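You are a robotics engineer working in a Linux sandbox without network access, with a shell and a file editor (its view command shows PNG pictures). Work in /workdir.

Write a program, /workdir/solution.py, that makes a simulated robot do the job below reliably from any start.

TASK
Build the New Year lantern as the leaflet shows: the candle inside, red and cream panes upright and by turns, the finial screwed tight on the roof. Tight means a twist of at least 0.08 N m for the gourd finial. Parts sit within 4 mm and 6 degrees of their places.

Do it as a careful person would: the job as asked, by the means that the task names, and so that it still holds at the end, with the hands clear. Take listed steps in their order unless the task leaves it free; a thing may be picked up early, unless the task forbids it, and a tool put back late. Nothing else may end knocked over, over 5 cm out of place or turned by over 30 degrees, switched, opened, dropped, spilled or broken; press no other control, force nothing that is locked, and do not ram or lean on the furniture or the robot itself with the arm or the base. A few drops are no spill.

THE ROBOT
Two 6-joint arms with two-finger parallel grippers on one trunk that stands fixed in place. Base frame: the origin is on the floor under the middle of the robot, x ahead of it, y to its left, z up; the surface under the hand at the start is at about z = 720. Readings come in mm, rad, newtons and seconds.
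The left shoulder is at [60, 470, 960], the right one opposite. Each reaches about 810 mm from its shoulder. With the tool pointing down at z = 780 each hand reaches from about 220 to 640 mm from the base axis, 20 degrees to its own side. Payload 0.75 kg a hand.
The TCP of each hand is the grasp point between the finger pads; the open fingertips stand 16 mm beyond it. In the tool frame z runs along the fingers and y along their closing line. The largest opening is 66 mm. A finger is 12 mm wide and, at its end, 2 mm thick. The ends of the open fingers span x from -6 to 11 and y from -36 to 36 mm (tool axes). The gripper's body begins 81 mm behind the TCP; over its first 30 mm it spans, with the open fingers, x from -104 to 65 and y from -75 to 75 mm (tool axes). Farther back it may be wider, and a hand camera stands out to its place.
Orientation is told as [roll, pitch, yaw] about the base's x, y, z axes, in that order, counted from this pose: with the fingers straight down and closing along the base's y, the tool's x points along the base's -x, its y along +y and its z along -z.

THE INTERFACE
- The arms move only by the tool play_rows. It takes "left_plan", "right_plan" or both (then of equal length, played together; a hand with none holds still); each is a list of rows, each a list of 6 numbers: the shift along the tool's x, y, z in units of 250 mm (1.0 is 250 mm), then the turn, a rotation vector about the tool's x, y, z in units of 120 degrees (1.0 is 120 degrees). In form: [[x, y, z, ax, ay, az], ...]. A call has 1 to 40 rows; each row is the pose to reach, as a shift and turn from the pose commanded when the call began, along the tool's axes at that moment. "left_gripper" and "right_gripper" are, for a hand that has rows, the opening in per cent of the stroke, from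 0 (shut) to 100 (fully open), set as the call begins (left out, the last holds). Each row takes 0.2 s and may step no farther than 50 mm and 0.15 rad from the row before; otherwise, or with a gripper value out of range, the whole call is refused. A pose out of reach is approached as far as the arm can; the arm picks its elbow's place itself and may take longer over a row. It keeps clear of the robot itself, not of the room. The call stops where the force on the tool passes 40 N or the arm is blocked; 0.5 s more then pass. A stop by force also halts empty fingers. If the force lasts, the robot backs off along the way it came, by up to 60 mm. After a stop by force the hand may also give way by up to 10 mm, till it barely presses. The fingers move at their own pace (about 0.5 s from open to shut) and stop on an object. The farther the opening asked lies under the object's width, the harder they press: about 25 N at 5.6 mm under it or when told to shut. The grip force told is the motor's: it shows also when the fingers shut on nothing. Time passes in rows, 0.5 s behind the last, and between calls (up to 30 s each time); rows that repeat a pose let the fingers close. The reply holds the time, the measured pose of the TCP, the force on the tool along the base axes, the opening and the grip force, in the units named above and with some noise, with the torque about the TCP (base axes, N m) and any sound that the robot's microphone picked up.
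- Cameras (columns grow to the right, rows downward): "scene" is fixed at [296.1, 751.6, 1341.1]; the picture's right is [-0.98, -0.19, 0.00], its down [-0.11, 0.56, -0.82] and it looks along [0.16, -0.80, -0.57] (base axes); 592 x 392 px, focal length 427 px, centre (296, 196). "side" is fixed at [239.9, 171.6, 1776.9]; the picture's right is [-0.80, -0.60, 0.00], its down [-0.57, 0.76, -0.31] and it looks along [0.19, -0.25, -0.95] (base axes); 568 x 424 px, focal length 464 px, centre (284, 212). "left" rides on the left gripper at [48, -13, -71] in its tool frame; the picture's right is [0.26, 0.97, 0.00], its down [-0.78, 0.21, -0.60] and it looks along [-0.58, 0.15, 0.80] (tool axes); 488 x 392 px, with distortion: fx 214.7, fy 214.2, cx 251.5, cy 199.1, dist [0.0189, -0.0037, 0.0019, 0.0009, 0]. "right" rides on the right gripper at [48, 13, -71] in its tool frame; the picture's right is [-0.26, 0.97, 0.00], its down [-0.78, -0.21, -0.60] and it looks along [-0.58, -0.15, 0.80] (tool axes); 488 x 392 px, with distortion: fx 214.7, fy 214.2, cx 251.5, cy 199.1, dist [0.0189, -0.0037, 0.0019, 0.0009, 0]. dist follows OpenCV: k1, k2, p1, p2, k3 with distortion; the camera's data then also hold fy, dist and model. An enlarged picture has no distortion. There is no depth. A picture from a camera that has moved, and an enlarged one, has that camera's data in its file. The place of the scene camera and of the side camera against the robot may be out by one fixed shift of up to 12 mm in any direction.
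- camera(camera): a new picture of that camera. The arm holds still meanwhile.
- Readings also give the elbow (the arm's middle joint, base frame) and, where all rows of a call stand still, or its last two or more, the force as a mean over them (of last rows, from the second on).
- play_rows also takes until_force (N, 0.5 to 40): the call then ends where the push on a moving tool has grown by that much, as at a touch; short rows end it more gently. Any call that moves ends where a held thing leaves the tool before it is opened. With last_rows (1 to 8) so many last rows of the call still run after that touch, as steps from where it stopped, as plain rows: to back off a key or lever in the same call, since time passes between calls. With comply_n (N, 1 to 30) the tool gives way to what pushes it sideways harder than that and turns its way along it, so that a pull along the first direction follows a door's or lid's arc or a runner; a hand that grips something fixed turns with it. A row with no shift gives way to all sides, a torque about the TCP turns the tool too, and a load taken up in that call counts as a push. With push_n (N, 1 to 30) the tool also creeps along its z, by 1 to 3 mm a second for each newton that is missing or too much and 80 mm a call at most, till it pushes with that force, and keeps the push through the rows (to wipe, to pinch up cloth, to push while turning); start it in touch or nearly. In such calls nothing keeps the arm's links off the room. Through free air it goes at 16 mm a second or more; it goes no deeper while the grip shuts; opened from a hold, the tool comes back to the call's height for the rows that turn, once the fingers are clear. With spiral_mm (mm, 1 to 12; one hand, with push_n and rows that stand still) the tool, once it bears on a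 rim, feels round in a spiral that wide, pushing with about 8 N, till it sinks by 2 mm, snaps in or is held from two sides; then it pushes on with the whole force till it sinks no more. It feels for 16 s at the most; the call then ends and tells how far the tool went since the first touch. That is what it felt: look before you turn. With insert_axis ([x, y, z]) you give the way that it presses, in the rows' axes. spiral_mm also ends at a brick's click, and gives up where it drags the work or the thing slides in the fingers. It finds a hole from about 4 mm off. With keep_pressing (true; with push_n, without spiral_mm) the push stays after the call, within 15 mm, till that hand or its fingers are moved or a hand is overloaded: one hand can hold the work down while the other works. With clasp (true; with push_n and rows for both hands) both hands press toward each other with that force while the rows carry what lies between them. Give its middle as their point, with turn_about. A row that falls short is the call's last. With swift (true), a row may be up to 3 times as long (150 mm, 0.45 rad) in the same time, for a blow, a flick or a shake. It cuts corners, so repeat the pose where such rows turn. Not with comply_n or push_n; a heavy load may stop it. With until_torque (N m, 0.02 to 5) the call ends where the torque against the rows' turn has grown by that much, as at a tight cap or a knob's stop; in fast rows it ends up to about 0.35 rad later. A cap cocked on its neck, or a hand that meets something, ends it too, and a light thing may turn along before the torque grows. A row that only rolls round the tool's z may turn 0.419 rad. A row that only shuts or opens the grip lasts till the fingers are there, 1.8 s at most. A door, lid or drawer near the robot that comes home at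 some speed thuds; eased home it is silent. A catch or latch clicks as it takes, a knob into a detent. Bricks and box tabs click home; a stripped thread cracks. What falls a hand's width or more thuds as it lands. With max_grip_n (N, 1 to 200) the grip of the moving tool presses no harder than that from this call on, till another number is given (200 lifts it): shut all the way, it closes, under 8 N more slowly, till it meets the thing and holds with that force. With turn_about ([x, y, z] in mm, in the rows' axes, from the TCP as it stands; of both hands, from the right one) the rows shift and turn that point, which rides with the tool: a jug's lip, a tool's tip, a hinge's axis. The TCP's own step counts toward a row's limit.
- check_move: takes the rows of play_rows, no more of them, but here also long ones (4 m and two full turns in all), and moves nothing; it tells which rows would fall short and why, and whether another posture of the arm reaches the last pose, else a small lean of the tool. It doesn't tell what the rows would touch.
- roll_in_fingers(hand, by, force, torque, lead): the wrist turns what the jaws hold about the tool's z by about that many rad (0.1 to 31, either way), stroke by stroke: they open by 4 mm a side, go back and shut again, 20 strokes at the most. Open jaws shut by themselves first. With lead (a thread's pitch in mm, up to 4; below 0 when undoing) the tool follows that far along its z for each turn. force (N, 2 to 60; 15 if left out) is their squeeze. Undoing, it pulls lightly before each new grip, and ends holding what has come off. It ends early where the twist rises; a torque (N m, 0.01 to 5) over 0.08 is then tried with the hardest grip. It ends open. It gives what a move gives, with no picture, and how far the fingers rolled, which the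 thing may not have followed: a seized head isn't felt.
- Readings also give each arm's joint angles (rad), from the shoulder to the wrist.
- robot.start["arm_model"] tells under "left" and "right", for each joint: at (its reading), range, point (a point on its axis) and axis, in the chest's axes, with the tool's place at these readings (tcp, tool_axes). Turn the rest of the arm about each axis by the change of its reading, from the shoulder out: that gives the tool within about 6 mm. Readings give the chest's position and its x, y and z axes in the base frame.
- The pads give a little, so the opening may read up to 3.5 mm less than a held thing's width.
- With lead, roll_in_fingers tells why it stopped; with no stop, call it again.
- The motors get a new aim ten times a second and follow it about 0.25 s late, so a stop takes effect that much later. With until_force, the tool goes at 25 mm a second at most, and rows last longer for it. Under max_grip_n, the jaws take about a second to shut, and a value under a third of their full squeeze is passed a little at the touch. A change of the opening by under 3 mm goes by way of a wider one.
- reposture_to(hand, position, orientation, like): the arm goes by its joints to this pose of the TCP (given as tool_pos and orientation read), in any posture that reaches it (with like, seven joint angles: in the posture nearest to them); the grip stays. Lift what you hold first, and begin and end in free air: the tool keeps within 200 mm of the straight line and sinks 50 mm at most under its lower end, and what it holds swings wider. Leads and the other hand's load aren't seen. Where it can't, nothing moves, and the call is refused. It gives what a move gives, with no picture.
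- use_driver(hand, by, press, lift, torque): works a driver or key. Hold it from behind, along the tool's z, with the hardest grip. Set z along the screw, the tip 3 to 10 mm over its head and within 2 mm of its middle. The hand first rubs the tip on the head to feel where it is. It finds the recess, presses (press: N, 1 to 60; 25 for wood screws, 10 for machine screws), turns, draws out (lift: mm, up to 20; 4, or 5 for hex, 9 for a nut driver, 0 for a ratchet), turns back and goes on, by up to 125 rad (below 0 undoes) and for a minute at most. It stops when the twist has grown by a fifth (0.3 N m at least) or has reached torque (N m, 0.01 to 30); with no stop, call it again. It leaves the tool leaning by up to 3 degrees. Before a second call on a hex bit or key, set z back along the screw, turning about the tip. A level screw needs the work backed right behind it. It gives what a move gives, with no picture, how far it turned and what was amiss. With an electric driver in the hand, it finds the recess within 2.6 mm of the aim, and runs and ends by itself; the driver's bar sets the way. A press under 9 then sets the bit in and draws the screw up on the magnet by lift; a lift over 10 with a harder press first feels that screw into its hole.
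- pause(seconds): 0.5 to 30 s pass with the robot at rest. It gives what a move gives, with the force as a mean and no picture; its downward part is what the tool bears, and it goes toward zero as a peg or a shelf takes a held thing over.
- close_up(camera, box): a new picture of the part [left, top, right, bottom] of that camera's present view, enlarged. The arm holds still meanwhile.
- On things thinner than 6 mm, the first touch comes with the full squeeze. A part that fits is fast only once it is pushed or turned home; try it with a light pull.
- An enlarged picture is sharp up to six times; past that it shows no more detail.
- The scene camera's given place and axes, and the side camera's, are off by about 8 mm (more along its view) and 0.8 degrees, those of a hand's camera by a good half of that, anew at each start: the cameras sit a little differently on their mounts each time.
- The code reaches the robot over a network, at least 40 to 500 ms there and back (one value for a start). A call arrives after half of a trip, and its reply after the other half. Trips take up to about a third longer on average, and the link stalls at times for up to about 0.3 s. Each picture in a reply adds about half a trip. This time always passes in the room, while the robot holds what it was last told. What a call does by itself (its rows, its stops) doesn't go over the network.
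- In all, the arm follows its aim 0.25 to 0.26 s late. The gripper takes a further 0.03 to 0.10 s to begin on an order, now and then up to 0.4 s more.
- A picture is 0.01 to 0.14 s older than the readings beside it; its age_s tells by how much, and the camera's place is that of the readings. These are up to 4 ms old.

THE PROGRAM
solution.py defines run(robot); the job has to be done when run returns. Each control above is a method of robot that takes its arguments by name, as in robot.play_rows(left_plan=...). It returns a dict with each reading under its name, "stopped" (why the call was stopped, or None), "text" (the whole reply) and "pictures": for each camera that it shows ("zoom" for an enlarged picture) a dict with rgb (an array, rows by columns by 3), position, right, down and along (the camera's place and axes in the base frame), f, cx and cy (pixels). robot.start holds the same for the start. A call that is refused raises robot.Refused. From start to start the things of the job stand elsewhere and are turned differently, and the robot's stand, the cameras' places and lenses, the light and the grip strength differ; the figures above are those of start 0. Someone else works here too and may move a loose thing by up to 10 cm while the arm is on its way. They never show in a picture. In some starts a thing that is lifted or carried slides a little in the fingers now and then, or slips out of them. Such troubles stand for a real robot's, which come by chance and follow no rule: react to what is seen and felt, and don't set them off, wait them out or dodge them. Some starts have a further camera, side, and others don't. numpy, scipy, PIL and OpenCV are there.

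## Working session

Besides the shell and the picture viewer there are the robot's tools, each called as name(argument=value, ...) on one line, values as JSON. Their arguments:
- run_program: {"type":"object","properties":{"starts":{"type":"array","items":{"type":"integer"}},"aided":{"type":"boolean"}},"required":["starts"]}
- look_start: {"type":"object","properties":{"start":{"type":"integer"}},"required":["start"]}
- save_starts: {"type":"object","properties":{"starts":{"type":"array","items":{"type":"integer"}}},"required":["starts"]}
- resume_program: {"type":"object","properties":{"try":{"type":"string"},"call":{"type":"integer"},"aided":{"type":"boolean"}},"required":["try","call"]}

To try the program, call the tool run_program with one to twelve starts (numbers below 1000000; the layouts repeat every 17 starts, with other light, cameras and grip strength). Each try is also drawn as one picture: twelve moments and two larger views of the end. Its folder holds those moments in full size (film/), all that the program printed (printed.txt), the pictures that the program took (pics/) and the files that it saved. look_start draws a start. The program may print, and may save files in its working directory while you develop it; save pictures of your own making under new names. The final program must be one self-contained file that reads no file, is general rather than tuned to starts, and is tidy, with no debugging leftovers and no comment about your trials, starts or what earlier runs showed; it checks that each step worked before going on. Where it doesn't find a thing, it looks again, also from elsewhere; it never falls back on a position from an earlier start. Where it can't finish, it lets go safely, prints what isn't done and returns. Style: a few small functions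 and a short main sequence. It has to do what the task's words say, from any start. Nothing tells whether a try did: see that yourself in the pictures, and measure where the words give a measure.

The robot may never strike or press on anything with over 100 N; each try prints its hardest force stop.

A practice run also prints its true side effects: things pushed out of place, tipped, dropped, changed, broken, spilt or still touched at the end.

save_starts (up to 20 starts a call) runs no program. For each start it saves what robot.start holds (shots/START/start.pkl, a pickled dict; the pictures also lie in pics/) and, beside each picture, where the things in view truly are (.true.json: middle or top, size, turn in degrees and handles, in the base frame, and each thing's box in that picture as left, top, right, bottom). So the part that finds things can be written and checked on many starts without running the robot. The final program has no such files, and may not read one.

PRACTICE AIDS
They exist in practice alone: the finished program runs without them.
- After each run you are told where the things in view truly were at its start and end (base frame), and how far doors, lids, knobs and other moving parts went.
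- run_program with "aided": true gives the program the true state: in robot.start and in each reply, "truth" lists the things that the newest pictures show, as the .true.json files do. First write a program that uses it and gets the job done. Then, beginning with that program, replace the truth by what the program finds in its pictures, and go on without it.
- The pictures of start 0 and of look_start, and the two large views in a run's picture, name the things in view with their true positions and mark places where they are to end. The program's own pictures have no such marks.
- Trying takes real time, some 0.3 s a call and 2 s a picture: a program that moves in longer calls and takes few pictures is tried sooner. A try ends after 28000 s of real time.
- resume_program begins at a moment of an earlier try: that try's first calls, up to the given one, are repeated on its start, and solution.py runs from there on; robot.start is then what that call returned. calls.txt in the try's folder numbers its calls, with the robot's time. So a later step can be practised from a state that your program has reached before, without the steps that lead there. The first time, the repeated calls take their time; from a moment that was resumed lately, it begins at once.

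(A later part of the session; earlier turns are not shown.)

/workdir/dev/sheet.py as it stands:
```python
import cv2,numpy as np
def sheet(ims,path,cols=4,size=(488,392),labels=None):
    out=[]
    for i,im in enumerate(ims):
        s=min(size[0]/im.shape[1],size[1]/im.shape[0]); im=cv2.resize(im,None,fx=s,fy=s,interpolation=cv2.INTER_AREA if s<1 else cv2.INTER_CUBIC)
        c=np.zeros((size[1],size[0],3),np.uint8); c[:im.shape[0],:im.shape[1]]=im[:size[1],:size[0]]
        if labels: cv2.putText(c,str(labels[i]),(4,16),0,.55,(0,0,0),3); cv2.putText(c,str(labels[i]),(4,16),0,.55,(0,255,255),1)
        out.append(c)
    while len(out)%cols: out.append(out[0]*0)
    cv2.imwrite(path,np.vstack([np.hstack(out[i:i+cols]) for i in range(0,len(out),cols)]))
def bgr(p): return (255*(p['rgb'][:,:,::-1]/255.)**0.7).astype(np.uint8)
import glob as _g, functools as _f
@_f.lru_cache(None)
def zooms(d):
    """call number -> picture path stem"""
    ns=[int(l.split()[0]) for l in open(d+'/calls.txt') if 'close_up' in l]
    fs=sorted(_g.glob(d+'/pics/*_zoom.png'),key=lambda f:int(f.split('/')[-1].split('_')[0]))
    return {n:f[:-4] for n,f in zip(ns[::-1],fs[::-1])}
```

```bash
cd /workdir; grep -A2000 "STEP explore" runs/018_start0/log.txt | grep -v "measure\|move r\|TRUE lantern roof\|grip r" | cut -c1-220 | head -150
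```

```text
[433 559 449] STEP explore
[435 571 466]   travel l [ 180.  151. 1092.] err [-0.5 -0.1 -0.4] [ 0.2 -0.2  0. ] q [-1.22 -0.37  2.   -0.01  0.63 -0.06] cpu 0.3
[435 571 466]   plan r finial16 cost 0.57 tilt 0 q [ 0.82  1.22  0.79 -0.    1.13  0.56]
[436 579 476]   travel r [440. -60. 792.] err [ 1.6 -0.  -0.4] [ 0.   0.2 -0.1] q [ 0.82  1.12  0.8  -0.02  1.25  0.47] cpu 0.1
[439 582 484]    steer r finial16 True before [ 0.5 -0.6  0.9] [ 0.1  0.1 -0. ] after [ 1.3 -0.6  0.4] [-0.1  0.3 -0. ]
[439 582 484]   steered True
[442 587 499]   lifted finial16 True pad in thing [-0.94 -3.8   9.86] lean 1.8
[443 594 520]   travel r [277. -60. 994.] err [ 0.1  0.5 -0.2] [ 0.1 -0.2 -0. ] q [ 1.08  0.58  1.06 -0.02  1.55 -0.06] cpu 0.2
[448 597 535]    steer r roof15 True before [0.7 1.2 0.6] [ 0.1 -0.1 -0.1] after [-0.3  0.6  0.5] [-0.1 -0.1 -0.1]
[448 597 535]   steered True
[450 602 555] STROKE 0 stop None q6 2.6823 lag 16.3 torque [0.31, -0.16, 0.04] force [-1.8, -2.7, -4.3] w 22.6 grip 24.8
[453 604 569] FINIAL on roof [ 0.49 -0.45 75.31] lean 0.1 hand [-0.    1.72 95.7 ] roof yaw 91.0
[453 604 569]       TRUE lantern base [277.0, -63.0, 739.0] yaw -90.0 tilt 0 [720.0, 758.0]
[454 609 575] back stop None q6 -2.6802 lag -13.6 torque [-0.18, 0.06, 0.03] force [4.0, 5.3, 2.1] w 36.3 grip 0.1
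[455 610 579]    centred [ 0.4 -0.5 -1.2] [0.  0.3 0.1]
[456 612 582] shut stop None q6 -2.6781 lag -4.0 torque [0.3, 0.02, 0.03] force [1.4, -0.2, -0.3] w 24.1 grip 9.5
[457 616 596] STROKE 1 stop None q6 2.6798 lag 16.2 torque [-0.15, -0.07, -0.01] force [1.5, 5.5, 0.3] w 24.1 grip 10.2
[460 617 606] FINIAL on roof [ 0.54 -0.39 74.54] lean 0.1 hand [-0.29 -0.62 96.95] roof yaw 90.4
[460 617 606]       TRUE lantern base [277.0, -64.0, 739.0] yaw -90.0 tilt 0 [720.0, 758.0]
[461 622 613] back stop None q6 -2.6825 lag -14.8 torque [-0.05, 0.11, 0.0] force [2.5, 1.4, -0.2] w 36.3 grip 0.2
[462 623 615]    centred [-0.6  0.1 -0. ] [-0.1 -0.2 -0.2]
[463 625 618] shut stop None q6 -2.6834 lag 1.0 torque [-0.04, -0.09, -0.01] force [-0.5, -2.4, -0.1] w 24.4 grip 9.6
[464 628 629] STROKE 2 stop None q6 2.6882 lag 12.8 torque [-0.02, -0.02, 0.01] force [2.0, 5.9, 0.0] w 24.4 grip 9.4
[467 630 641] FINIAL on roof [ 0.36 -0.43 73.62] lean 0.2 hand [ 0.34 -1.32 94.3 ] roof yaw 90.5
[467 630 641]       TRUE lantern base [277.0, -63.0, 739.0] yaw -90.0 tilt 0 [720.0, 758.0]
[468 634 649] back stop None q6 -2.6852 lag -8.9 torque [-0.1, 0.02, -0.02] force [-1.1, 0.4, -1.4] w 36.3 grip 0.0
[468 634 649]    centred [ 0.3 -0.3 -1.3] [ 0.2 -0.2 -0. ]
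[469 636 655] shut stop None q6 -2.6899 lag -4.1 torque [-0.06, -0.07, 0.0] force [-1.4, -1.4, -0.2] w 23.7 grip 6.8
[470 640 672] STROKE 3 stop None q6 2.6862 lag 9.6 torque [-0.06, 0.1, 0.01] force [1.4, 4.1, -0.2] w 23.7 grip 7.1
[473 641 682] FINIAL on roof [ 0.07 -0.38 72.83] lean 0.2 hand [ 0.14 -1.24 95.16] roof yaw 89.7
[473 641 682]       TRUE lantern base [277.0, -63.0, 739.0] yaw -90.0 tilt 0 [720.0, 758.0]
[474 646 690] back stop None q6 -2.6841 lag -11.3 torque [0.24, -0.17, -0.01] force [-2.1, -2.2, -3.0] w 35.9 grip 0.1
[475 648 692]    centred [ 0.2 -0.6 -0.9] [-0.1  0.2  0.1]
[476 649 698] shut stop None q6 -2.6774 lag -4.2 torque [-0.2, -0.04, 0.01] force [1.9, 3.7, -0.9] w 24.1 grip 9.1
[477 653 718] STROKE 4 stop None q6 2.6870 lag 8.8 torque [-0.27, 0.18, 0.06] force [2.4, 4.9, 1.5] w 23.7 grip 9.3
[480 654 727] FINIAL on roof [ 0.08 -0.37 72.04] lean 0.2 hand [-0.76 -0.14 93.42] roof yaw 90.1
[480 654 727]       TRUE lantern base [277.0, -63.0, 739.0] yaw -90.0 tilt 0 [720.0, 758.0]
[481 659 734] back stop None q6 -2.6883 lag -11.9 torque [0.14, -0.16, 0.01] force [0.9, 1.3, -2.1] w 35.9 grip 0.0
[481 659 734]    centred [ 0.3 -0.1 -1.3] [0.1 0.3 0. ]
[482 660 739] shut stop None q6 -2.6966 lag -3.7 torque [0.32, -0.03, 0.01] force [-0.8, -1.2, -0.1] w 24.4 grip 10.2
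[483 664 758] STROKE 5 stop None q6 2.6839 lag 12.4 torque [-0.08, 0.06, 0.01] force [0.1, -1.2, -0.1] w 24.4 grip 10.4
[486 666 768] FINIAL on roof [-0.02 -0.25 70.89] lean 0.2 hand [-0.72 -0.5  93.67] roof yaw 90.1
[486 666 768]       TRUE lantern base [277.0, -63.0, 739.0] yaw -90.0 tilt 0 [720.0, 758.0]
[487 670 776] back stop None q6 -2.6884 lag -11.0 torque [-0.11, -0.04, 0.0] force [2.8, 5.5, 0.9] w 36.3 grip 0.0
[489 673 782]    centred [-0.3  0.2 -0.8] [0.1 0.2 0.1]
[490 675 787] shut stop None q6 -2.6859 lag -2.3 torque [-0.27, 0.04, -0.03] force [2.2, 6.9, 1.6] w 24.1 grip 9.1
[491 679 803] STROKE 6 stop None q6 2.6883 lag 9.4 torque [-0.12, 0.09, 0.03] force [-0.5, -0.6, -0.3] w 23.7 grip 9.0
[494 680 811] FINIAL on roof [ 0.02 -0.15 70.2 ] lean 0.3 hand [-1.56  0.09 91.78] roof yaw 89.7
[494 680 811]       TRUE lantern base [277.0, -63.0, 739.0] yaw -90.0 tilt 0 [720.0, 758.0]
[495 685 820] back stop None q6 -2.6903 lag -9.0 torque [0.08, -0.04, -0.03] force [-3.8, -5.8, -3.8] w 35.9 grip 0.1
[497 688 827]    centred [ 0.3 -0.3  1.9] [-0.1 -0.2  0.1]
[498 689 830] shut stop None q6 -2.6894 lag -1.6 torque [-0.05, 0.16, -0.02] force [-0.4, -1.8, 0.4] w 23.3 grip 3.4
[501 695 855] anchored stop None q6 1.7381 lag -0.1 torque [-0.08, -0.06, 0.02] force [-1.7, 0.2, -1.5] w 36.3 grip 0.0
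[503 695 860] FINIAL on roof [ 0.14 -0.14 70.01] lean 0.5 hand [ 1.32  1.63 89.31] roof yaw 92.7
[503 695 860]       TRUE lantern base [277.0, -63.0, 739.0] yaw -90.0 tilt 0 [720.0, 758.0]
[504 700 866] back stop None q6 -2.6871 lag -12.5 torque [0.18, -0.06, 0.01] force [-0.7, -0.7, -2.3] w 36.3 grip 0.0
[505 701 870]    centred [ 0.8 -0.3 -0.5] [ 0.1  0.1 -0.2]
[506 703 874] shut stop None q6 -2.6934 lag 3.8 torque [-0.03, -0.08, 0.0] force [-0.2, 0.3, -0.2] w 23.7 grip 6.7
[509 709 899] anchored stop None q6 -0.1136 lag -0.1 torque [-0.06, -0.07, 0.02] force [-0.2, -1.2, -0.9] w 36.6 grip 0.0
[511 709 903] FINIAL on roof [ 0.2  -0.22 69.78] lean 0.0 hand [-3.56 -1.26 90.78] roof yaw 86.4
[511 709 903]       TRUE lantern base [275.0, -59.0, 739.0] yaw -95.0 tilt 0 [720.0, 758.0]
[512 712 907] back stop None q6 -2.6924 lag -8.9 torque [0.14, -0.16, 0.03] force [-0.7, -0.4, -1.9] w 36.6 grip 0.1
[514 715 911]    centred [ 0.5 -0.1  0.5] [-0.   0.1 -0. ]
[514 715 911] STATE saved 514
[515 717 914]    centred [-0.3 -0.5  0.2] [ 0.1 -0.1 -0. ]
[516 718 916] free stop None q6 -0.6839 lag 8.0 torque [-0.17, -0.05, 0.04] force [1.7, 4.6, -0.5] w 36.6 grip 0.0
[517 718 917] free stop None q6 -0.6668 lag 5.9 torque [-0.21, 0.01, 0.05] force [4.0, 7.7, 2.4] w 36.6 grip 0.1
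[518 719 918] free stop None q6 -0.6525 lag 6.6 torque [-0.05, -0.1, 0.04] force [-1.2, -1.2, -2.3] w 36.6 grip 0.0
[519 720 920] free stop None q6 -0.6394 lag 8.5 torque [-0.04, -0.08, 0.02] force [-0.8, -1.0, -1.5] w 36.6 grip 0.0
[520 721 921] free stop None q6 -0.6238 lag 7.9 torque [-0.1, -0.04, 0.02] force [1.7, 2.6, -1.0] w 36.6 grip 0.0
[521 722 923] free stop None q6 -0.6069 lag 6.0 torque [-0.21, 0.0, 0.06] force [4.2, 8.4, 1.4] w 36.6 grip 0.0
[522 723 924] free stop None q6 -0.5956 lag 9.7 torque [-0.16, -0.04, 0.06] force [1.7, 4.7, 0.4] w 36.6 grip 0.0
[523 724 926] free stop None q6 -0.5761 lag 5.2 torque [-0.15, -0.06, 0.04] force [1.7, 3.8, 0.0] w 36.6 grip 0.0
[524 725 932] shut stop None q6 -0.5742 lag 3.3 torque [0.31, -0.02, 0.01] force [-3.4, -6.2, 0.0] w 24.1 grip 8.0
[525 726 935] tight 23 stop None q6 -0.5565 lag 5.6 torque [-0.3, 0.05, -0.02] force [0.5, 0.2, -0.6] w 24.1 grip 7.5
[526 727 938] tight 23 stop None q6 -0.5351 lag 4.2 torque [-0.26, 0.04, 0.05] force [0.4, 1.5, 0.2] w 24.1 grip 7.0
[527 728 942] tight 23 stop None q6 -0.5203 lag 9.5 torque [-0.29, 0.03, 0.05] force [0.3, 1.3, -0.1] w 24.1 grip 6.9
[528 729 946] tight 23 stop None q6 -0.4987 lag 7.8 torque [-0.26, 0.02, 0.05] force [0.2, 1.2, 0.5] w 24.1 grip 6.4
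[529 729 952] tight 23 stop None q6 -0.4768 lag 5.9 torque [-0.21, 0.0, 0.1] force [1.2, 1.1, 0.1] w 24.1 grip 6.9
[530 730 955] tight 23 stop None q6 -0.4602 lag 9.3 torque [-0.31, 0.04, 0.08] force [-0.3, 2.4, 0.9] w 24.1 grip 7.2
[531 731 961] tight 23 stop None q6 -0.4388 lag 7.9 torque [-0.28, 0.04, 0.07] force [-0.2, 0.6, 0.2] w 24.1 grip 6.7
[532 732 966] tight 23 stop None q6 -0.4232 lag 12.3 torque [-0.24, 0.01, 0.11] force [0.5, 1.0, 0.4] w 24.1 grip 6.8
[533 733 971] tight 23 stop None q6 -0.4059 lag 15.0 torque [-0.27, 0.02, 0.11] force [-0.1, 1.5, -0.6] w 24.1 grip 7.2
[534 734 975] tight 23 stop None q6 -0.3790 lag 8.1 torque [-0.27, 0.03, 0.12] force [-0.2, 0.5, -1.3] w 24.4 grip 7.2
[536 734 979] FINIAL on roof [ 0.25 -0.08 70.39] lean 0.2 hand [-0.78  0.35 90.27] roof yaw 77.1
[536 734 979]       TRUE lantern base [275.0, -59.0, 739.0] yaw -95.0 tilt 0 [720.0, 758.0]
[539 738 999] FINIAL on roof [ 0.26 -0.19 69.81] lean 0.3 hand [ 0.07  0.37 89.93] roof yaw 86.7
[539 738 999]       TRUE lantern base [275.0, -59.0, 739.0] yaw -95.0 tilt 0 [720.0, 758.0]
[542 740 1009] FINIAL on roof [ 0.22 -0.2  69.59] lean 0.5 hand [-0.56 -0.11 89.96] roof yaw 86.8
[542 740 1009]       TRUE lantern base [275.0, -59.0, 739.0] yaw -95.0 tilt 0 [720.0, 758.0]
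[543 743 1015] shut stop None q6 -0.0728 lag 8.2 torque [-0.07, 0.16, 0.03] force [-0.7, -4.0, -0.2] w 23.7 grip 9.1
[544 744 1019] tight 21 stop None q6 -0.0577 lag 13.1 torque [-0.32, 0.08, 0.06] force [2.5, 5.6, 2.7] w 23.7 grip 9.1
[545 744 1023] tight 21 stop None q6 -0.0390 lag 14.4 torque [0.17, -0.2, 0.09] force [-2.4, -2.7, 0.4] w 23.7 grip 9.0
[546 745 1028] tight 21 stop None q6 -0.0165 lag 11.9 torque [0.03, 0.09, 0.04] force [0.6, 1.3, -0.1] w 23.7 grip 9.3
[547 746 1032] tight 21 stop None q6 0.0028 lag 12.6 torque [-0.02, 0.1, 0.05] force [2.0, 0.8, 0.6] w 23.7 grip 9.0
[548 747 1037] tight 21 stop None q6 0.0204 lag 15.1 torque [0.01, 0.14, 0.06] force [1.2, 1.0, 1.1] w 23.7 grip 8.7
[549 748 1040] tight 21 stop None q6 0.0429 lag 12.6 torque [-0.03, 0.12, 0.04] force [-0.2, 0.2, 0.9] w 23.3 grip 9.1
[550 749 1045] tight 21 stop None q6 0.0637 lag 11.8 torque [-0.02, 0.14, 0.03] force [0.7, 0.9, 1.1] w 23.3 grip 8.8
[551 750 1049] tight 21 stop None q6 0.0897 lag 5.7 torque [-0.2, 0.23, 0.04] force [0.0, 0.0, 0.1] w 23.3 grip 9.3
[552 750 1052] tight 21 stop None q6 0.1027 lag 12.8 torque [-0.2, 0.22, 0.06] force [2.0, 3.3, 2.7] w 23.3 grip 8.8
[553 751 1057] tight 21 stop None q6 0.1237 lag 11.8 torque [-0.21, 0.21, 0.06] force [2.0, 3.1, 3.1] w 23.3 grip 9.1
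[555 751 1061] FINIAL on roof [ 0.27 -0.15 69.83] lean 0.5 hand [-0.3   0.68 89.99] roof yaw 78.0
[555 751 1061]       TRUE lantern base [275.0, -59.0, 739.0] yaw -95.0 tilt 0 [720.0, 758.0]
[556 754 1069] more stop None q6 0.4169 lag 18.6 torque [0.11, -0.04, 0.14] force [-1.1, -0.8, -0.1] w 24.1 grip 10.2
[558 754 1074] FINIAL on roof [ 0.24 -0.13 69.89] lean 0.4 hand [-1.58  1.85 89.62] roof yaw 76.8
[558 754 1074]       TRUE lantern base [275.0, -59.0, 739.0] yaw -95.0 tilt 0 [720.0, 758.0]
[561 757 1084] FINIAL on roof [ 0.31 -0.18 69.65] lean 0.4 hand [-0.85  0.49 90.08] roof yaw 86.1
[561 757 1084]       TRUE lantern base [275.0, -59.0, 739.0] yaw -94.0 tilt 0 [720.0, 758.0]
[562 759 1090] shut stop None q6 0.4304 lag 5.0 torque [-0.03, 0.19, 0.0] force [1.3, 1.9, 1.0] w 24.1 grip 25.2
[563 760 1093] tight 0 stop None q6 0.4421 lag 13.3 torque [-0.2, 0.21, 0.02] force [2.2, 3.4, 4.1] w 24.1 grip 25.2
[564 761 1097] tight 0 stop None q6 0.4636 lag 11.9 torque [0.04, 0.1, 0.1] force [1.2, 0.3, 1.3] w 24.1 grip 25.0
[565 762 1102] tight 0 stop None q6 0.4862 lag 9.3 torque [-0.19, 0.23, 0.06] force [2.1, 3.3, 4.1] w 24.1 grip 24.9
[566 763 1106] tight 0 stop None q6 0.5007 lag 14.8 torque [0.16, -0.23, 0.12] force [-1.9, -4.6, -0.2] w 24.1 grip 24.6
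[567 764 1110] tight 0 stop None q6 0.5249 lag 10.6 torque [-0.24, 0.2, 0.11] force [0.9, 2.4, 2.8] w 24.1 grip 24.6
[568 764 1113] tight 0 stop None q6 0.5406 lag 14.9 torque [0.1, -0.23, 0.14] force [-3.0, -4.2, -0.5] w 24.1 grip 25.2
[569 765 1118] tight 0 stop None q6 0.5591 lag 16.3 torque [-0.24, 0.22, 0.09] force [1.1, 3.2, 2.2] w 24.1 grip 25.4
[570 766 1122] tight 0 stop None q6 0.5765 lag 19.0 torque [-0.17, 0.22, 0.12] force [1.9, 2.6, 3.4] w 24.1 grip 25.4
[571 767 1125] tight 0 stop None q6 0.5995 lag 15.9 torque [0.15, -0.21, 0.2] force [-2.3, -4.4, -0.7] w 24.1 grip 24.6
[572 768 1129] tight 0 stop None q6 0.6135 lag 22.0 torque [-0.15, 0.18, 0.16] force [-1.3, -1.0, 0.0] w 24.1 grip 25.0
[574 768 1133] FINIAL on roof [ 0.31 -0.2  69.99] lean 0.4 hand [-0.03  1.   90.5 ] roof yaw 76.7
[574 768 1133]       TRUE lantern base [275.0, -59.0, 739.0] yaw -94.0 tilt 0 [720.0, 758.0]
[575 770 1141] more stop None q6 0.9151 lag 20.4 torque [-0.16, 0.15, 0.16] force [0.8, 3.6, 1.6] w 22.9 grip 25.3
[577 770 1145] FINIAL on roof [ 0.37 -0.07 70.27] lean 0.2 hand [ 0.29  1.74 89.92] roof yaw 76.0
[577 770 1145]       TRUE lantern base [275.0, -59.0, 739.0] yaw -94.0 tilt 0 [720.0, 758.0]
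[580 773 1154] FINIAL on roof [ 0.15  0.05 69.81] lean 0.2 hand [ 0.06 -0.58 90.1 ] roof yaw 86.5
[580 773 1154]       TRUE lantern base [275.0, -59.0, 739.0] yaw -94.0 tilt 0 [720.0, 758.0]
[583 784 1170]   travel r [ 300. -380. 1030.] err [-1.8 -1.2  1.1] [ 0.   0.2 -0.5] q [ 0.34 -0.42  2.09 -0.02  1.06 -0.11] cpu 0.0
[584 784 1172] STATE saved 584
[584 784 1172]    thing base0 [277.4 -58.5 745.6] foot 719.8 yaw 33.5 lean 0.2
[584 784 1172]    thing candle1 [277.7 -59.  777.8] foot 741.3 yaw 33.4 lean 0.2
[584 784 1172]    thing post2 [335.7 -20.1 813.2] foot 741.2 yaw -101.6 lean 0.3
[584 784 1172]    thing post3 [219.2 -96.6 814.1] foot 742.1 yaw -131.5 lean 0.0
[584 784 1172]    thing post4 [215.1 -26.9 813.6] foot 741.6 yaw -41.4 lean 0.1
[584 784 1172]    thing post5 [ 281.7 -128.1  813.9] foot 741.9 yaw -71.5 lean 0.6
[584 784 1172]    thing post6 [340.  -89.4 813.4] foot 741.4 yaw -101.7 lean 0.3
[584 784 1172]    thing post7 [273.4  11.6 813.5] foot 741.5 yaw -26.5 lean 0.3
[584 784 1172]    thing red pane8 [ 445.5 -358.4  787.1] foot 725.1 yaw 0.8 lean 2.3
[584 784 1172]    thing red pane9 [ 443.8 -276.8  787.5] foot 725.6 yaw 0.5 lean 2.5
[584 784 1172]    thing red pane10 [ 506.3 -439.4  786.9] foot 725.1 yaw 1.3 lean 4.2
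[584 784 1172]    thing cream pane11 [ 446.7 -440.2  787.9] foot 726.0 yaw 0.9 lean 2.7
[584 784 1172]    thing cream pane12 [ 497.8 -357.7  787.4] foot 725.4 yaw 0.7 lean 1.8
[584 784 1172]    thing cream pane13 [ 496.6 -276.1  787.1] foot 725.1 yaw 0.3 lean 1.6
[584 784 1172]    thing crown14 [278.4 -57.9 877.4] foot 868.4 yaw -26.6 lean 0.2
[584 784 1172]    thing roof15 [274.8 -55.6 918.7] foot 878.2 yaw 86.5 lean 0.3
[584 784 1172]    thing finial16 [275.1 -55.4 966.7] foot 948.0 yaw -18.2 lean 0.5
```

View /workdir/runs/018_start0/film.png

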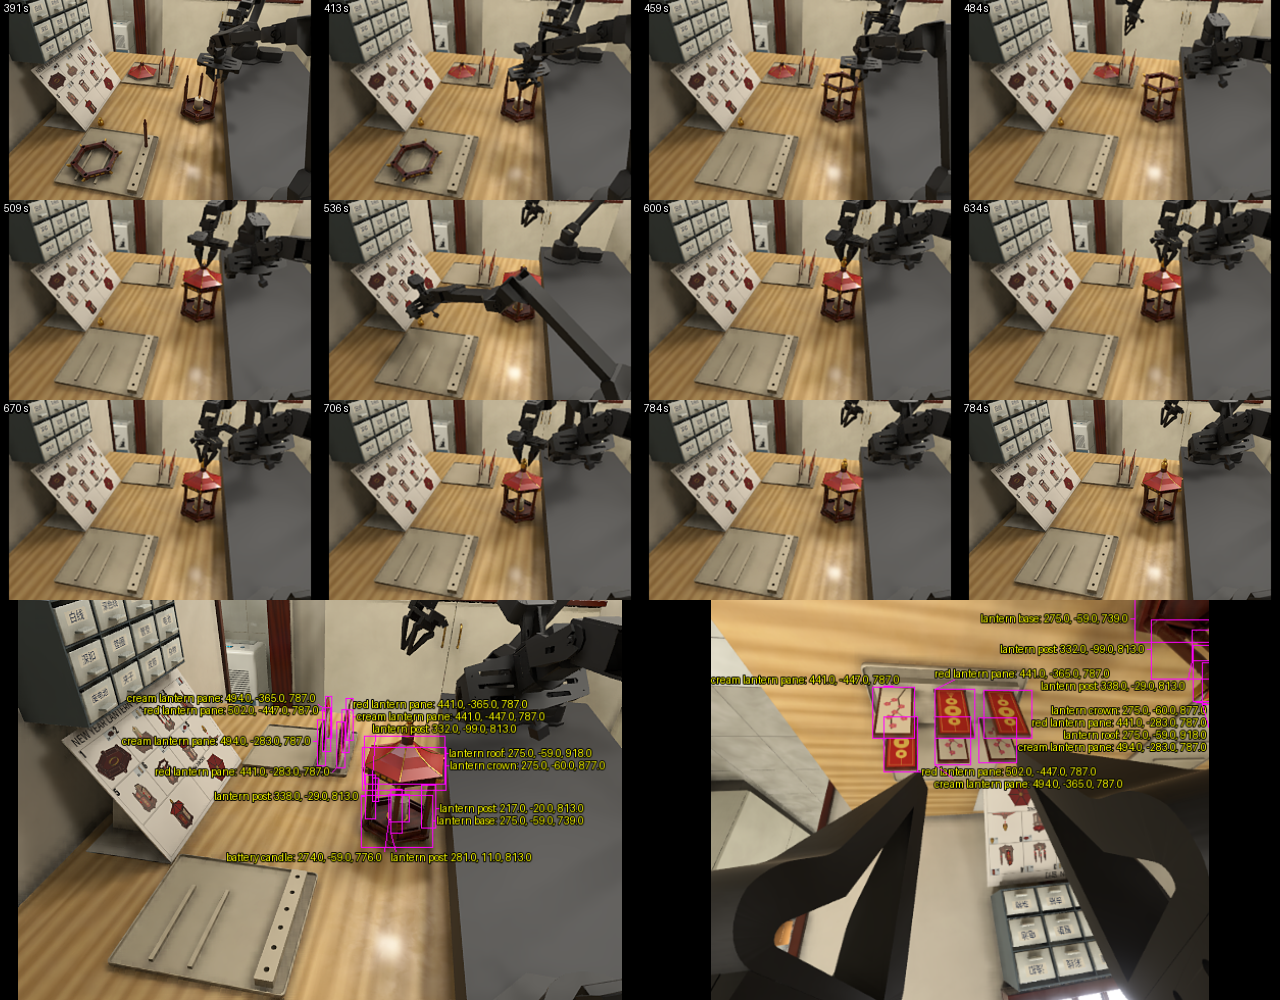

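```bash
cd /workdir; grep -E "^\[(49[89]|50[0-9]|51[01]|53[4-9]|54[0-2]|57[2-9]|58[0-4]) " runs/018_start0/log.txt | grep -v "thing " | cut -c1-260
```

```text
[498 689 830]   grip r 22 width 23.3 force 3.4 moved [ 0.2  0.2 -0.5] [-0.1  0.  -0. ]
[498 689 830] shut stop None q6 -2.6894 lag -1.6 torque [-0.05, 0.16, -0.02] force [-0.4, -1.8, 0.4] w 23.3 grip 3.4
[500 694 853]   grip r 36 width 36.3 force 0.1 moved [-0.   0.1  0.1] [-0.  -0.  -0.3]
[501 695 855] anchored stop None q6 1.7381 lag -0.1 torque [-0.08, -0.06, 0.02] force [-1.7, 0.2, -1.5] w 36.3 grip 0.0
[502 695 857]     measure l roof15 score 0.71 amount 908 f 682 moved [-0.1 -0.5  0.1] [-0.  -0.   3.1] sd [1.  0.8 0.5] [0.2 0.2 2.2]
[502 695 857]     measure l finial16 score 0.75 amount 125 f 682 moved [-0.1  0.2 -0.1] [ 0.2 -0.1 -0. ] sd [1.6 2.1 1.6] [0.5 0.5 0.6]
[503 695 860]     measure r roof15 score 0.77 amount 116 f 830 moved [ 0.5 -0.2 -0.1] [ 0. -0. -0.] sd [0.6 0.6 0.6] [0.2 0.2 0.2]
[503 695 860]     measure r finial16 score 0.61 amount 122 f 830 moved [-0.2  0.3  0.3] [ 0.3 -0.1 -0. ] sd [0.5 0.5 0.8] [0.5 0.5 0.6]
[503 695 860] FINIAL on roof [ 0.14 -0.14 70.01] lean 0.5 hand [ 1.32  1.63 89.31] roof yaw 92.7
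[503 695 860]       TRUE lantern base [277.0, -63.0, 739.0] yaw -90.0 tilt 0 [720.0, 758.0]
[503 695 860]       TRUE lantern roof [277.0, -64.0, 918.0] yaw -28.0 tilt 0 [877.0, 958.0]
[504 700 866] back stop None q6 -2.6871 lag -12.5 torque [0.18, -0.06, 0.01] force [-0.7, -0.7, -2.3] w 36.3 grip 0.0
[505 701 870]      move r 2 by [-3. -7. 10. -5. -8. -3.] miss [-0.6  1.3 -3.7  0.7  0.5 -3.6]
[505 701 870]    centred [ 0.8 -0.3 -0.5] [ 0.1  0.1 -0.2]
[506 703 874]   grip r 22 width 23.7 force 6.7 moved [-0.5  0.1 -0.2] [-0.  -0.1 -0. ]
[506 703 874] shut stop None q6 -2.6934 lag 3.8 torque [-0.03, -0.08, 0.0] force [-0.2, 0.3, -0.2] w 23.7 grip 6.7
[508 708 897]   grip r 36 width 36.6 force 0.0 moved [ 0.  -0.1  0. ] [ 0.  -0.  -0.1]
[509 709 899] anchored stop None q6 -0.1136 lag -0.1 torque [-0.06, -0.07, 0.02] force [-0.2, -1.2, -0.9] w 36.6 grip 0.0
[510 709 900]     measure l roof15 score 0.75 amount 930 f 690 moved [3.9 1.8 0.1] [-0.   0.  -6.3] sd [1.  0.8 0.5] [0.2 0.2 2.2]
[510 709 900]     measure l finial16 score 0.70 amount 91 f 690 moved [-0.3  0.8 -0. ] [-0.1  0.1  0. ] sd [1.8 1.9 1.6] [0.5 0.5 0.6]
[511 709 903]     measure r roof15 score 0.65 amount 163 f 839 moved [ 0.3  1.1 -0.1] [-0.   0.1 -0.1] sd [0.7 0.6 0.6] [0.2 0.2 0.2]
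[511 709 903]     measure r finial16 score 0.64 amount 123 f 839 moved [-0.3 -0.5  0.6] [-0.2  0.6 -0. ] sd [0.4 0.5 0.8] [0.5 0.5 0.6]
[511 709 903] FINIAL on roof [ 0.2  -0.22 69.78] lean 0.0 hand [-3.56 -1.26 90.78] roof yaw 86.4
[511 709 903]       TRUE lantern base [275.0, -59.0, 739.0] yaw -95.0 tilt 0 [720.0, 758.0]
[511 709 903]       TRUE lantern roof [275.0, -60.0, 918.0] yaw -34.0 tilt 0 [877.0, 958.0]
[534 734 975] tight 23 stop None q6 -0.3790 lag 8.1 torque [-0.27, 0.03, 0.12] force [-0.2, 0.5, -1.3] w 24.4 grip 7.2
[535 734 977]     measure l roof15 score 0.76 amount 872 f 669 moved [ 0.1 -0.4  0.4] [ 0.  -0.  -9.4] sd [1.  0.8 0.5] [0.2 0.2 2.2]
[535 734 977]     measure l finial16 score 0.73 amount 93 f 669 moved [-1.5  1.5  1.6] [ 0.1  0.1 -0. ] sd [2.1 1.6 1.6] [0.5 0.5 0.6]
[536 734 979]     measure r roof15 score 0.60 amount 59 f 830 moved [0.5 0.6 0.4] [-0.  -0.1  0.1] sd [0.7 0.6 0.6] [0.2 0.2 0.2]
[536 734 979]     measure r finial16 score 0.59 amount 106 f 830 moved [-0.5 -0.4  0.2] [-0.2  0.2 -0. ] sd [0.3 0.6 0.8] [0.5 0.5 0.6]
[536 734 979] FINIAL on roof [ 0.25 -0.08 70.39] lean 0.2 hand [-0.78  0.35 90.27] roof yaw 77.1
[536 734 979]       TRUE lantern base [275.0, -59.0, 739.0] yaw -95.0 tilt 0 [720.0, 758.0]
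[536 734 979]       TRUE lantern roof [276.0, -59.0, 918.0] yaw -44.0 tilt 0 [878.0, 959.0]
[538 738 996]     measure l roof15 score 0.74 amount 925 f 660 moved [-0.  -0.1  0.1] [-0.  -0.1  9.6] sd [1.  0.9 0.5] [0.2 0.2 2.2]
[538 738 996]     measure l finial16 score 0.75 amount 77 f 660 moved [ 0.2  0.3 -0.4] [ 0. -0.  0.] sd [1.8 1.9 1.5] [0.5 0.5 0.6]
[539 738 999]     measure r roof15 score 0.67 amount 94 f 830 moved [-0.3  0.4  0.1] [-0.1  0.   0. ] sd [0.5 0.5 0.5] [0.2 0.2 0.2]
[539 738 999]     measure r finial16 score 0.61 amount 102 f 830 moved [-0.2 -0.6  0.5] [ 0.2  0.2 -0.1] sd [0.4 0.5 0.8] [0.5 0.5 0.6]
[539 738 999] FINIAL on roof [ 0.26 -0.19 69.81] lean 0.3 hand [ 0.07  0.37 89.93] roof yaw 86.7
[539 738 999]       TRUE lantern base [275.0, -59.0, 739.0] yaw -95.0 tilt 0 [720.0, 758.0]
[539 738 999]       TRUE lantern roof [276.0, -60.0, 918.0] yaw -34.0 tilt 0 [877.0, 959.0]
[540 740 1006]   grip r 36 width 35.9 force 0.1 moved [-0.9 -0.7 -0.1] [ 0.1 -0.1 -0. ]
[541 740 1007]     measure l roof15 score 0.76 amount 912 f 669 moved [ 0.5  0.5 -0.1] [-0.   0.   0.1] sd [1.  0.8 0.5] [0.2 0.2 2.2]
[541 740 1007]     measure l finial16 score 0.73 amount 81 f 669 moved [ 0.1  0.2 -0.2] [ 0. -0.  0.] sd [1.8 1.9 1.5] [0.5 0.5 0.6]
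[542 740 1009]     measure r roof15 score 0.71 amount 110 f 839 moved [-0.1 -0.1 -0.3] [ 0.1  0.2 -0. ] sd [0.4 0.4 0.5] [0.2 0.2 0.2]
[542 740 1009]     measure r finial16 score 0.63 amount 118 f 839 moved [-0.2 -0.4  0.3] [-0.   0.2 -0. ] sd [0.4 0.5 0.7] [0.5 0.5 0.6]
[542 740 1009] FINIAL on roof [ 0.22 -0.2  69.59] lean 0.5 hand [-0.56 -0.11 89.96] roof yaw 86.8
[542 740 1009]       TRUE lantern base [275.0, -59.0, 739.0] yaw -95.0 tilt 0 [720.0, 758.0]
[542 740 1009]       TRUE lantern roof [276.0, -60.0, 918.0] yaw -34.0 tilt 0 [877.0, 958.0]
[572 768 1129] tight 0 stop None q6 0.6135 lag 22.0 torque [-0.15, 0.18, 0.16] force [-1.3, -1.0, 0.0] w 24.1 grip 25.0
[573 768 1130]     measure l roof15 score 0.77 amount 872 f 666 moved [-0.3 -0.3  0.2] [-0.  -0.  -9.5] sd [1.  0.8 0.5] [0.2 0.2 2.2]
[573 768 1130]     measure l finial16 score 0.80 amount 41 f 666 moved [-0.4  0.5  0.6] [ 0. -0. -0.] sd [2.1 1.6 1.6] [0.5 0.5 0.6]
[574 768 1133]     measure r roof15 score 0.83 amount 34 f 847 moved [0.2 0.  0. ] [-0. -0. -0.] sd [0.4 0.5 0.5] [0.2 0.2 0.2]
[574 768 1133]     measure r finial16 score 0.64 amount 98 f 847 moved [-0.5 -0.5  0.8] [-0.  0.  0.] sd [0.5 0.4 0.8] [0.5 0.5 0.6]
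[574 768 1133] FINIAL on roof [ 0.31 -0.2  69.99] lean 0.4 hand [-0.03  1.   90.5 ] roof yaw 76.7
[574 768 1133]       TRUE lantern base [275.0, -59.0, 739.0] yaw -94.0 tilt 0 [720.0, 758.0]
[574 768 1133]       TRUE lantern roof [276.0, -59.0, 918.0] yaw -44.0 tilt 0 [878.0, 959.0]
[575 770 1141] more stop None q6 0.9151 lag 20.4 torque [-0.16, 0.15, 0.16] force [0.8, 3.6, 1.6] w 22.9 grip 25.3
[576 770 1143]     measure l roof15 score 0.76 amount 868 f 660 moved [-0.7 -0.5  0.6] [ 0.2  0.3 -0.6] sd [0.9 0.9 0.5] [0.2 0.2 2.2]
[576 770 1143]     measure l finial16 score 0.77 amount 50 f 660 moved [-0.8  0.6  0.7] [ 0.1 -0.  -0. ] sd [2.1 1.5 1.6] [0.5 0.5 0.5]
[577 770 1145]     measure r roof15 score 0.78 amount 64 f 839 moved [ 0.8  0.1 -0. ] [ 0.1 -0.1 -0. ] sd [0.4 0.5 0.5] [0.2 0.2 0.2]
[577 770 1145]     measure r finial16 score 0.58 amount 97 f 839 moved [-0.6 -0.   0.7] [-0.1 -0.   0. ] sd [0.5 0.4 0.8] [0.5 0.5 0.5]
[577 770 1145] FINIAL on roof [ 0.37 -0.07 70.27] lean 0.2 hand [ 0.29  1.74 89.92] roof yaw 76.0
[577 770 1145]       TRUE lantern base [275.0, -59.0, 739.0] yaw -94.0 tilt 0 [720.0, 758.0]
[577 770 1145]       TRUE lantern roof [276.0, -60.0, 919.0] yaw -45.0 tilt 0 [877.0, 960.0]
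[578 773 1150]   grip r 36 width 35.9 force 0.1 moved [-0.4 -0.3  0.2] [ 0.  -0.   0.8]
[579 773 1152]     measure l roof15 score 0.75 amount 903 f 660 moved [ 0.5  2.  -0.4] [-0.1 -0.1 10.5] sd [0.9 0.9 0.5] [0.2 0.2 2.2]
[579 773 1152]     measure l finial16 score 0.83 amount 43 f 660 moved [-0.6  0.4  0.1] [ 0.1 -0.1  0. ] sd [1.8 1.9 1.6] [0.5 0.5 0.5]
[580 773 1154]     measure r roof15 score 0.86 amount 125 f 831 moved [-0.4 -0.1 -0.2] [0.1 0.  0. ] sd [0.4 0.4 0.5] [0.2 0.2 0.2]
[580 773 1154]     measure r finial16 score 0.67 amount 117 f 831 moved [ 0.  -0.5 -0.3] [-0. -0.  0.] sd [0.5 0.3 0.8] [0.5 0.5 0.5]
[580 773 1154] FINIAL on roof [ 0.15  0.05 69.81] lean 0.2 hand [ 0.06 -0.58 90.1 ] roof yaw 86.5
[580 773 1154]       TRUE lantern base [275.0, -59.0, 739.0] yaw -94.0 tilt 0 [720.0, 758.0]
[580 773 1154]       TRUE lantern roof [275.0, -59.0, 918.0] yaw -34.0 tilt 0 [877.0, 958.0]
[581 776 1156]   grip r 42 width 41.8 force 0.1 moved [-0.7 -0.1  0.2] [ 0.  -0.1 -0. ]
[582 778 1163]      move r 9 by [   0.  -14. -153.   -0.  167.    0.] miss [-0.3 -0.2  3.5 -0.9 -5.5 -8.6]
[583 784 1170]   travel r [ 300. -380. 1030.] err [-1.8 -1.2  1.1] [ 0.   0.2 -0.5] q [ 0.34 -0.42  2.09 -0.02  1.06 -0.11] cpu 0.0
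[584 784 1172]     measure l roof15 score 0.68 amount 429 f 1069 moved [-0.3 -0.3 -0.5] [-0.1 -0.   0. ] sd [0.7 0.4 0.5] [0.1 0.1 0.1]
[584 784 1172]     measure l finial16 score 0.63 amount 155 f 1069 moved [-1.3  1.6  0.7] [ 0.1  0.  -0. ] sd [1.8 1.9 1.2] [0.4 0.4 0.5]
[584 784 1172] STATE saved 584
```

```bash
cd /workdir; grep -E "^\[(499|507|537) " runs/018_start0/log.txt | cut -c1-360; ls runs/018_start0/ov | tail -30 | tr '\n' ' '; python3 dev/ov.py 018_start0 485,486,535,536,573,574,576,577 4 0.65 2>&1 | tail -2; cat dev/ov.py
```

```text
[499 693 848] STOPPED play_rows stopped in row 13 (right hand): the held thing left the tool; the commanded pose is now the measured one
[499 693 848]    text: stopped in row 13 (right hand): the held thing left the tool; the commanded pose is now the measured one
[499 693 848] STROKE 7 stop stopped in row 13 (right hand): the held thing left the tool; the commanded pose is now the measured one q6 1.7430 lag -1.6 torque [0.22, -0.2, -0.04] force [-2.6, -5.2, -0.1] w 24.4 grip 4.4
[507 706 889] STOPPED play_rows stopped in row 8 (right hand): the held thing left the tool; the commanded pose is now the measured one
[507 706 889]    text: stopped in row 8 (right hand): the held thing left the tool; the commanded pose is now the measured one
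[507 706 889] STROKE 8 stop stopped in row 8 (right hand): the held thing left the tool; the commanded pose is now the measured one q6 -0.1114 lag 3.8 torque [0.14, -0.13, 0.03] force [-0.6, -0.5, -1.9] w 34.8 grip 0.0
[537 738 995] STOPPED play_rows stopped in row 6 (right hand): the held thing left the tool; the commanded pose is now the measured one
[537 738 995]    text: stopped in row 6 (right hand): the held thing left the tool; the commanded pose is now the measured one
[537 738 995] more stop stopped in row 6 (right hand): the held thing left the tool; the commanded pose is now the measured one q6 -0.0722 lag 7.7 torque [-0.1, 0.12, 0.0] force [1.2, 1.8, -0.3] w 24.1 grip 3.6
0541_118.jpg 0541_119.jpg 0542_120.jpg 0542_121.jpg 0554_122.jpg 0554_123.jpg 0555_124.jpg 0555_125.jpg 0557_126.jpg 0557_127.jpg 0558_128.jpg 0558_129.jpg 0560_130.jpg 0560_131.jpg 0561_132.jpg 0561_133.jpg 0573_134.jpg 0573_135.jpg 0574_136.jpg 0574_137.jpg 0576_138.jpg 0576_139.jpg 0577_140.jpg 0577_141.jpg 0579_142.jpg 0579_143.jpg 0580_144.jpg 0580_145.jpg 0584_146.jpg 0584_147.jpg """ov.py run from to [cols] [pattern] -> tmp/ov.png"""
import sys,glob,cv2
sys.path.insert(0,'/workdir/dev')
from sheet import *
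d=glob.glob('/workdir/runs/'+sys.argv[1]+'*')[0]
ns=set()
for a in sys.argv[2].split(','):
    a=[int(x) for x in a.split('-')]; ns|=set(range(a[0],a[-1]+1))
fs=sorted(glob.glob(d+'/ov/*.jpg'),key=lambda f:int(f.split('_')[-1][:-4]))
fs=[f for f in fs if int(f.split('/')[-1][:4]) in ns]
ims=[cv2.imread(f) for f in fs]
have={int(f.split('/')[-1][:4]) for f in fs}
for n in sorted(ns-have):
    for f in [zooms(d)[n]+'.png'] if n in zooms(d) else []: ims.append((255*(cv2.imread(f)/255.)**.7).astype(np.uint8))
cols=int(sys.argv[3]) if len(sys.argv)>3 else min(4,len(ims)); k=float(sys.argv[4]) if len(sys.argv)>4 else 1
sheet(ims,'/workdir/tmp/ov.png',cols,(int(488*k),int(392*k)))
```

View /workdir/tmp/ov.png

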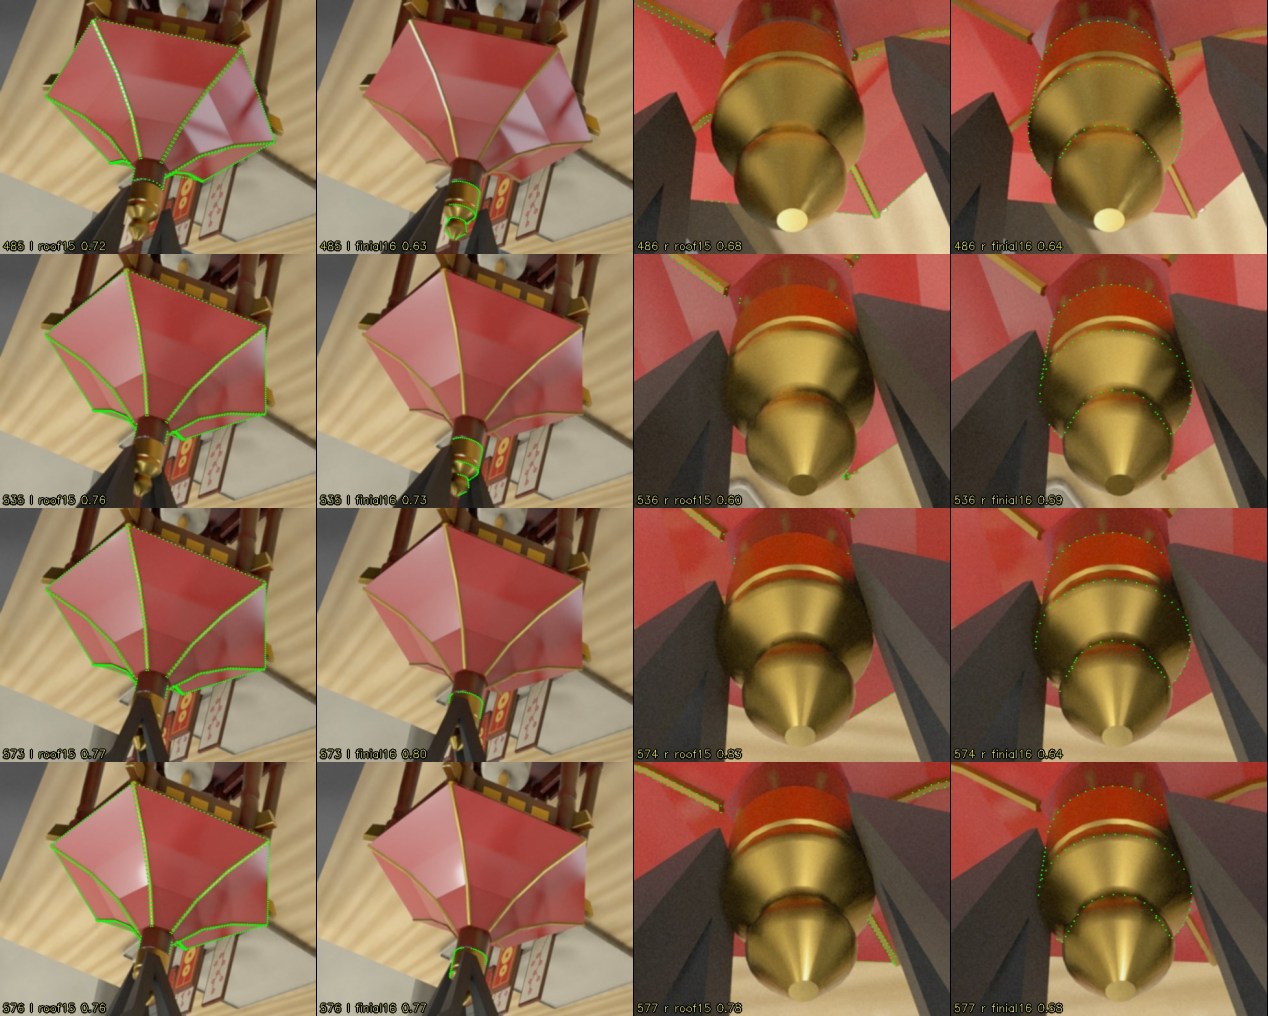

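```bash
cd /workdir; df -h . | tail -1; du -sh runs/012_start0 runs/018_start0 runs; free -m; grep -n "SLIPPED\|find_again\|guesses" runs/018_start0/log.txt | head; sed -n '/STEP put_roof/,/STEP fetch/p' runs/018_start0/log.txt | cut -c1-200 | head -40
```

```text
/dev/vda        252G  2.1G   80G   3% /
46M	runs/012_start0
35M	runs/018_start0
459M	runs
               total        used        free      shared  buff/cache   available
Mem:            3984         227        3846          13          68        3757
Swap:              0           0           0
3:[343 396 14]  guesses left post 11 [0.81 0.72 0.64 0.48 0.47 0.28 0.24 0.19]
103:[391 484 252]  guesses right roof 23 [0.54 0.42 0.3  0.27 0.27 0.26 0.26 0.25]
157:[419 531 387]  guesses left finial 3 [0.47 0.42 0.24]
[386 464 207] STEP put_roof
[387 471 218]   travel l [ 180.  151. 1042.] err [-0.2  0.2 -0.3] [ 0.1 -0.   0.1] q [-1.22 -0.34  2.15  0.    0.45 -0.07] cpu 0.1
[387 471 218] FIT roof15
[387 471 218]   plan r roof15 cost 0.05 tilt 15 q [ 0.2   0.98  1.07 -0.01  0.83  0.01]
[388 479 237]   travel r [ 620. -356.  841.] err [1.4 0.5 0.1] [ 0.   0.1 -0.2] q [ 0.2   0.9   1.06 -0.03  0.95 -0.07] cpu 0.1
[389 479 239]     measure r roof15 score 0.23 amount 888 f 391 moved [3.5 4.5 1.2] [-0.4 -0.7 -0.2] sd [1.5 1.4 1.1] [0.6 0.6 1. ]
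[390 484 248]   travel r [ 490. -376.  977.] err [-1.6 -0.8 -1. ] [ 0.1 -0.2  0.1] q [ 0.21  0.23  1.67 -0.03  0.82 -0.06] cpu 0.0
[390 484 248] STATE saved 390
[391 484 252]  guesses right roof 23 [0.54 0.42 0.3  0.27 0.27 0.26 0.26 0.25]
[392 484 255]   confirm roof [ 590.  -362.5  725. ] True 0.81 [ 590.05 -362.06  725.06]
[392 484 255]   plan r roof15 cost 0.04 tilt 5 q [ 0.2   1.    1.02 -0.    1.04  0.01]
[393 489 264]   travel r [ 593. -361.  841.] err [-0.5  0.  -1.2] [ 0.1 -0.3 -0.2] q [ 0.2   0.92  1.   -0.03  1.16 -0.08] cpu 0.0
[394 489 266]     measure r roof15 score 0.83 amount 933 f 416 moved [ 0.3 -0.2 -0.3] [0.  0.1 0. ] sd [1.4 1.3 1. ] [0.5 0.5 1. ]
[395 492 272]      move r 8 by [ -1.  69.  28.  -0. -94.   2.] miss [ 0.4  3.3  1.2 -1.1 -1.5  3.8]
[396 492 273]     measure r roof15 score 0.81 amount 817 f 340 moved [ 0.2  0.1 -0.2] [-0. -0.  0.] sd [0.4 0.4 0.5] [0.2 0.2 0.2]
[396 492 273]    steer r roof15 True before [0.8 0.  2.1] [0.1 0.2 0.2] after [1.5 0.1 2. ] [0.  0.3 0.2]
[397 494 277]      move r 2 by [-0. -2. -4.  1.  1. -4.] miss [ 0.7 -1.3  2.1 -0.9 -1.1  4.2]
[398 494 278]     measure r roof15 score 0.80 amount 828 f 346 moved [ 0.  -0.  -0.1] [ 0. -0. -0.] sd [0.2 0.2 0.4] [0.1 0.1 0.1]
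[398 494 278]    steer r roof15 True before [ 0.2  0.2 -0.2] [ 0.  -0.   0.2] after [ 0.7  0.2 -0.2] [0.  0.1 0.2]
[398 494 278]   steered True
[399 496 282]   grip r 0 width 22.9 force 25.0 moved [-0.7 -0.1 -0.1] [ 0.  -0.1 -0. ]
[400 498 292]      move r 8 by [  0. -67. -35.   0. 102.  -0.] miss [ 0.3  4.2  1.7 -1.4 -5.1  1. ]
[401 498 293]     measure r roof15 score 0.81 amount 717 f 328 moved [ 0.7 -0.3 -0.3] [-0.  -0.1  0.2] sd [2.7 1.1 1.6] [0.9 2.1 0.7]
[401 498 293]   lifted roof15 True pad in thing [-0.62  0.29 63.25] lean 0.6
[402 506 316]   travel r [278. -58. 975.] err [0.2 0.7 2.1] [0.2 0.2 0. ] q [ 1.08  0.53  1.22 -0.01  1.34 -0.23] cpu 0.2
[403 506 317]     measure r crown14 score 0.00 amount 0 f 324 moved [0. 0. 0.] [0. 0. 0.] sd [0.7 0.8 0.8] [0.2 0.2 0.2]
[403 506 317]     measure r roof15 score 0.85 amount 725 f 324 moved [0.  0.  0.1] [ 0.1 -0.   0.1] sd [3.6 1.5 2. ] [1.1 2.8 0.8]
[404 506 320]     measure l crown14 score 0.71 amount 763 f 664 moved [-0.1  2.  -0.7] [0.1 0.1 0.1] sd [1.  0.9 1.2] [0.2 0.2 0.2]
[404 506 320]     measure l roof15 score 0.68 amount 774 f 664 moved [-0.2 -0.1 -0. ] [-0.1 -0.1 -0.1] sd [1.  0.8 0.9] [0.2 0.2 0.2]
[405 509 327]      move r 3 by [ -4.   8.  19.   1. -31.  -4.] miss [ 1.1  3.   1.1 -1.2 -2.1 -1. ]
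[406 509 329]     measure r crown14 score 0.00 amount 0 f 346 moved [0. 0. 0.] [0. 0. 0.] sd [0.5 0.5 0.5] [0.2 0.2 0.2]
[406 509 329]     measure r roof15 score 0.86 amount 725 f 346 moved [-0. -0. -0.] [0. 0. 0.] sd [0.2 0.2 0.4] [0.1 0.1 0.1]
[407 509 331]     measure l crown14 score 0.67 amount 491 f 702 moved [-0.4  0.4  0.1] [0. 0. 0.] sd [0.7 0.5 0.5] [0.1 0.1 0.1]
[407 509 331]     measure l roof15 score 0.71 amount 797 f 702 moved [ 0.1 -0.  -0.1] [-0.1 -0.  -0.1] sd [0.8 0.4 0.4] [0.1 0.1 0.2]
[407 509 331]    steer r crown14 True before [ 0.1  0.2 -1.7] [-0.   0.1  0.1] after [-0.6  1.4 -1.7] [0.1 0.2 0.1]
[408 512 335]      move r 2 by [-2. -1. -4.  1.  1. -2.] miss [ 1.6  3.1 -5.4 -1.1  0.4  0.2]
[409 513 339]      move r 2 by [-2. -3.  5.  1. -0. -0.] miss [ 0.2 -0.9  3.1 -2.  -4.4 -0.9]
[410 513 341]     measure r crown14 score 0.00 amount 0 f 347 moved [0. 0. 0.] [0. 0. 0.] sd [0.4 0.4 0.5] [0.2 0.2 0.2]
[410 513 341]     measure r roof15 score 0.86 amount 725 f 347 moved [-0.  0.  0.] [0. 0. 0.] sd [0.2 0.2 0.3] [0.1 0.1 0.1]
[411 513 343]     measure l crown14 score 0.68 amount 589 f 699 moved [-0.2  0.2  0.1] [0. 0. 0.] sd [0.7 0.5 0.5] [0.1 0.1 0.1]
```

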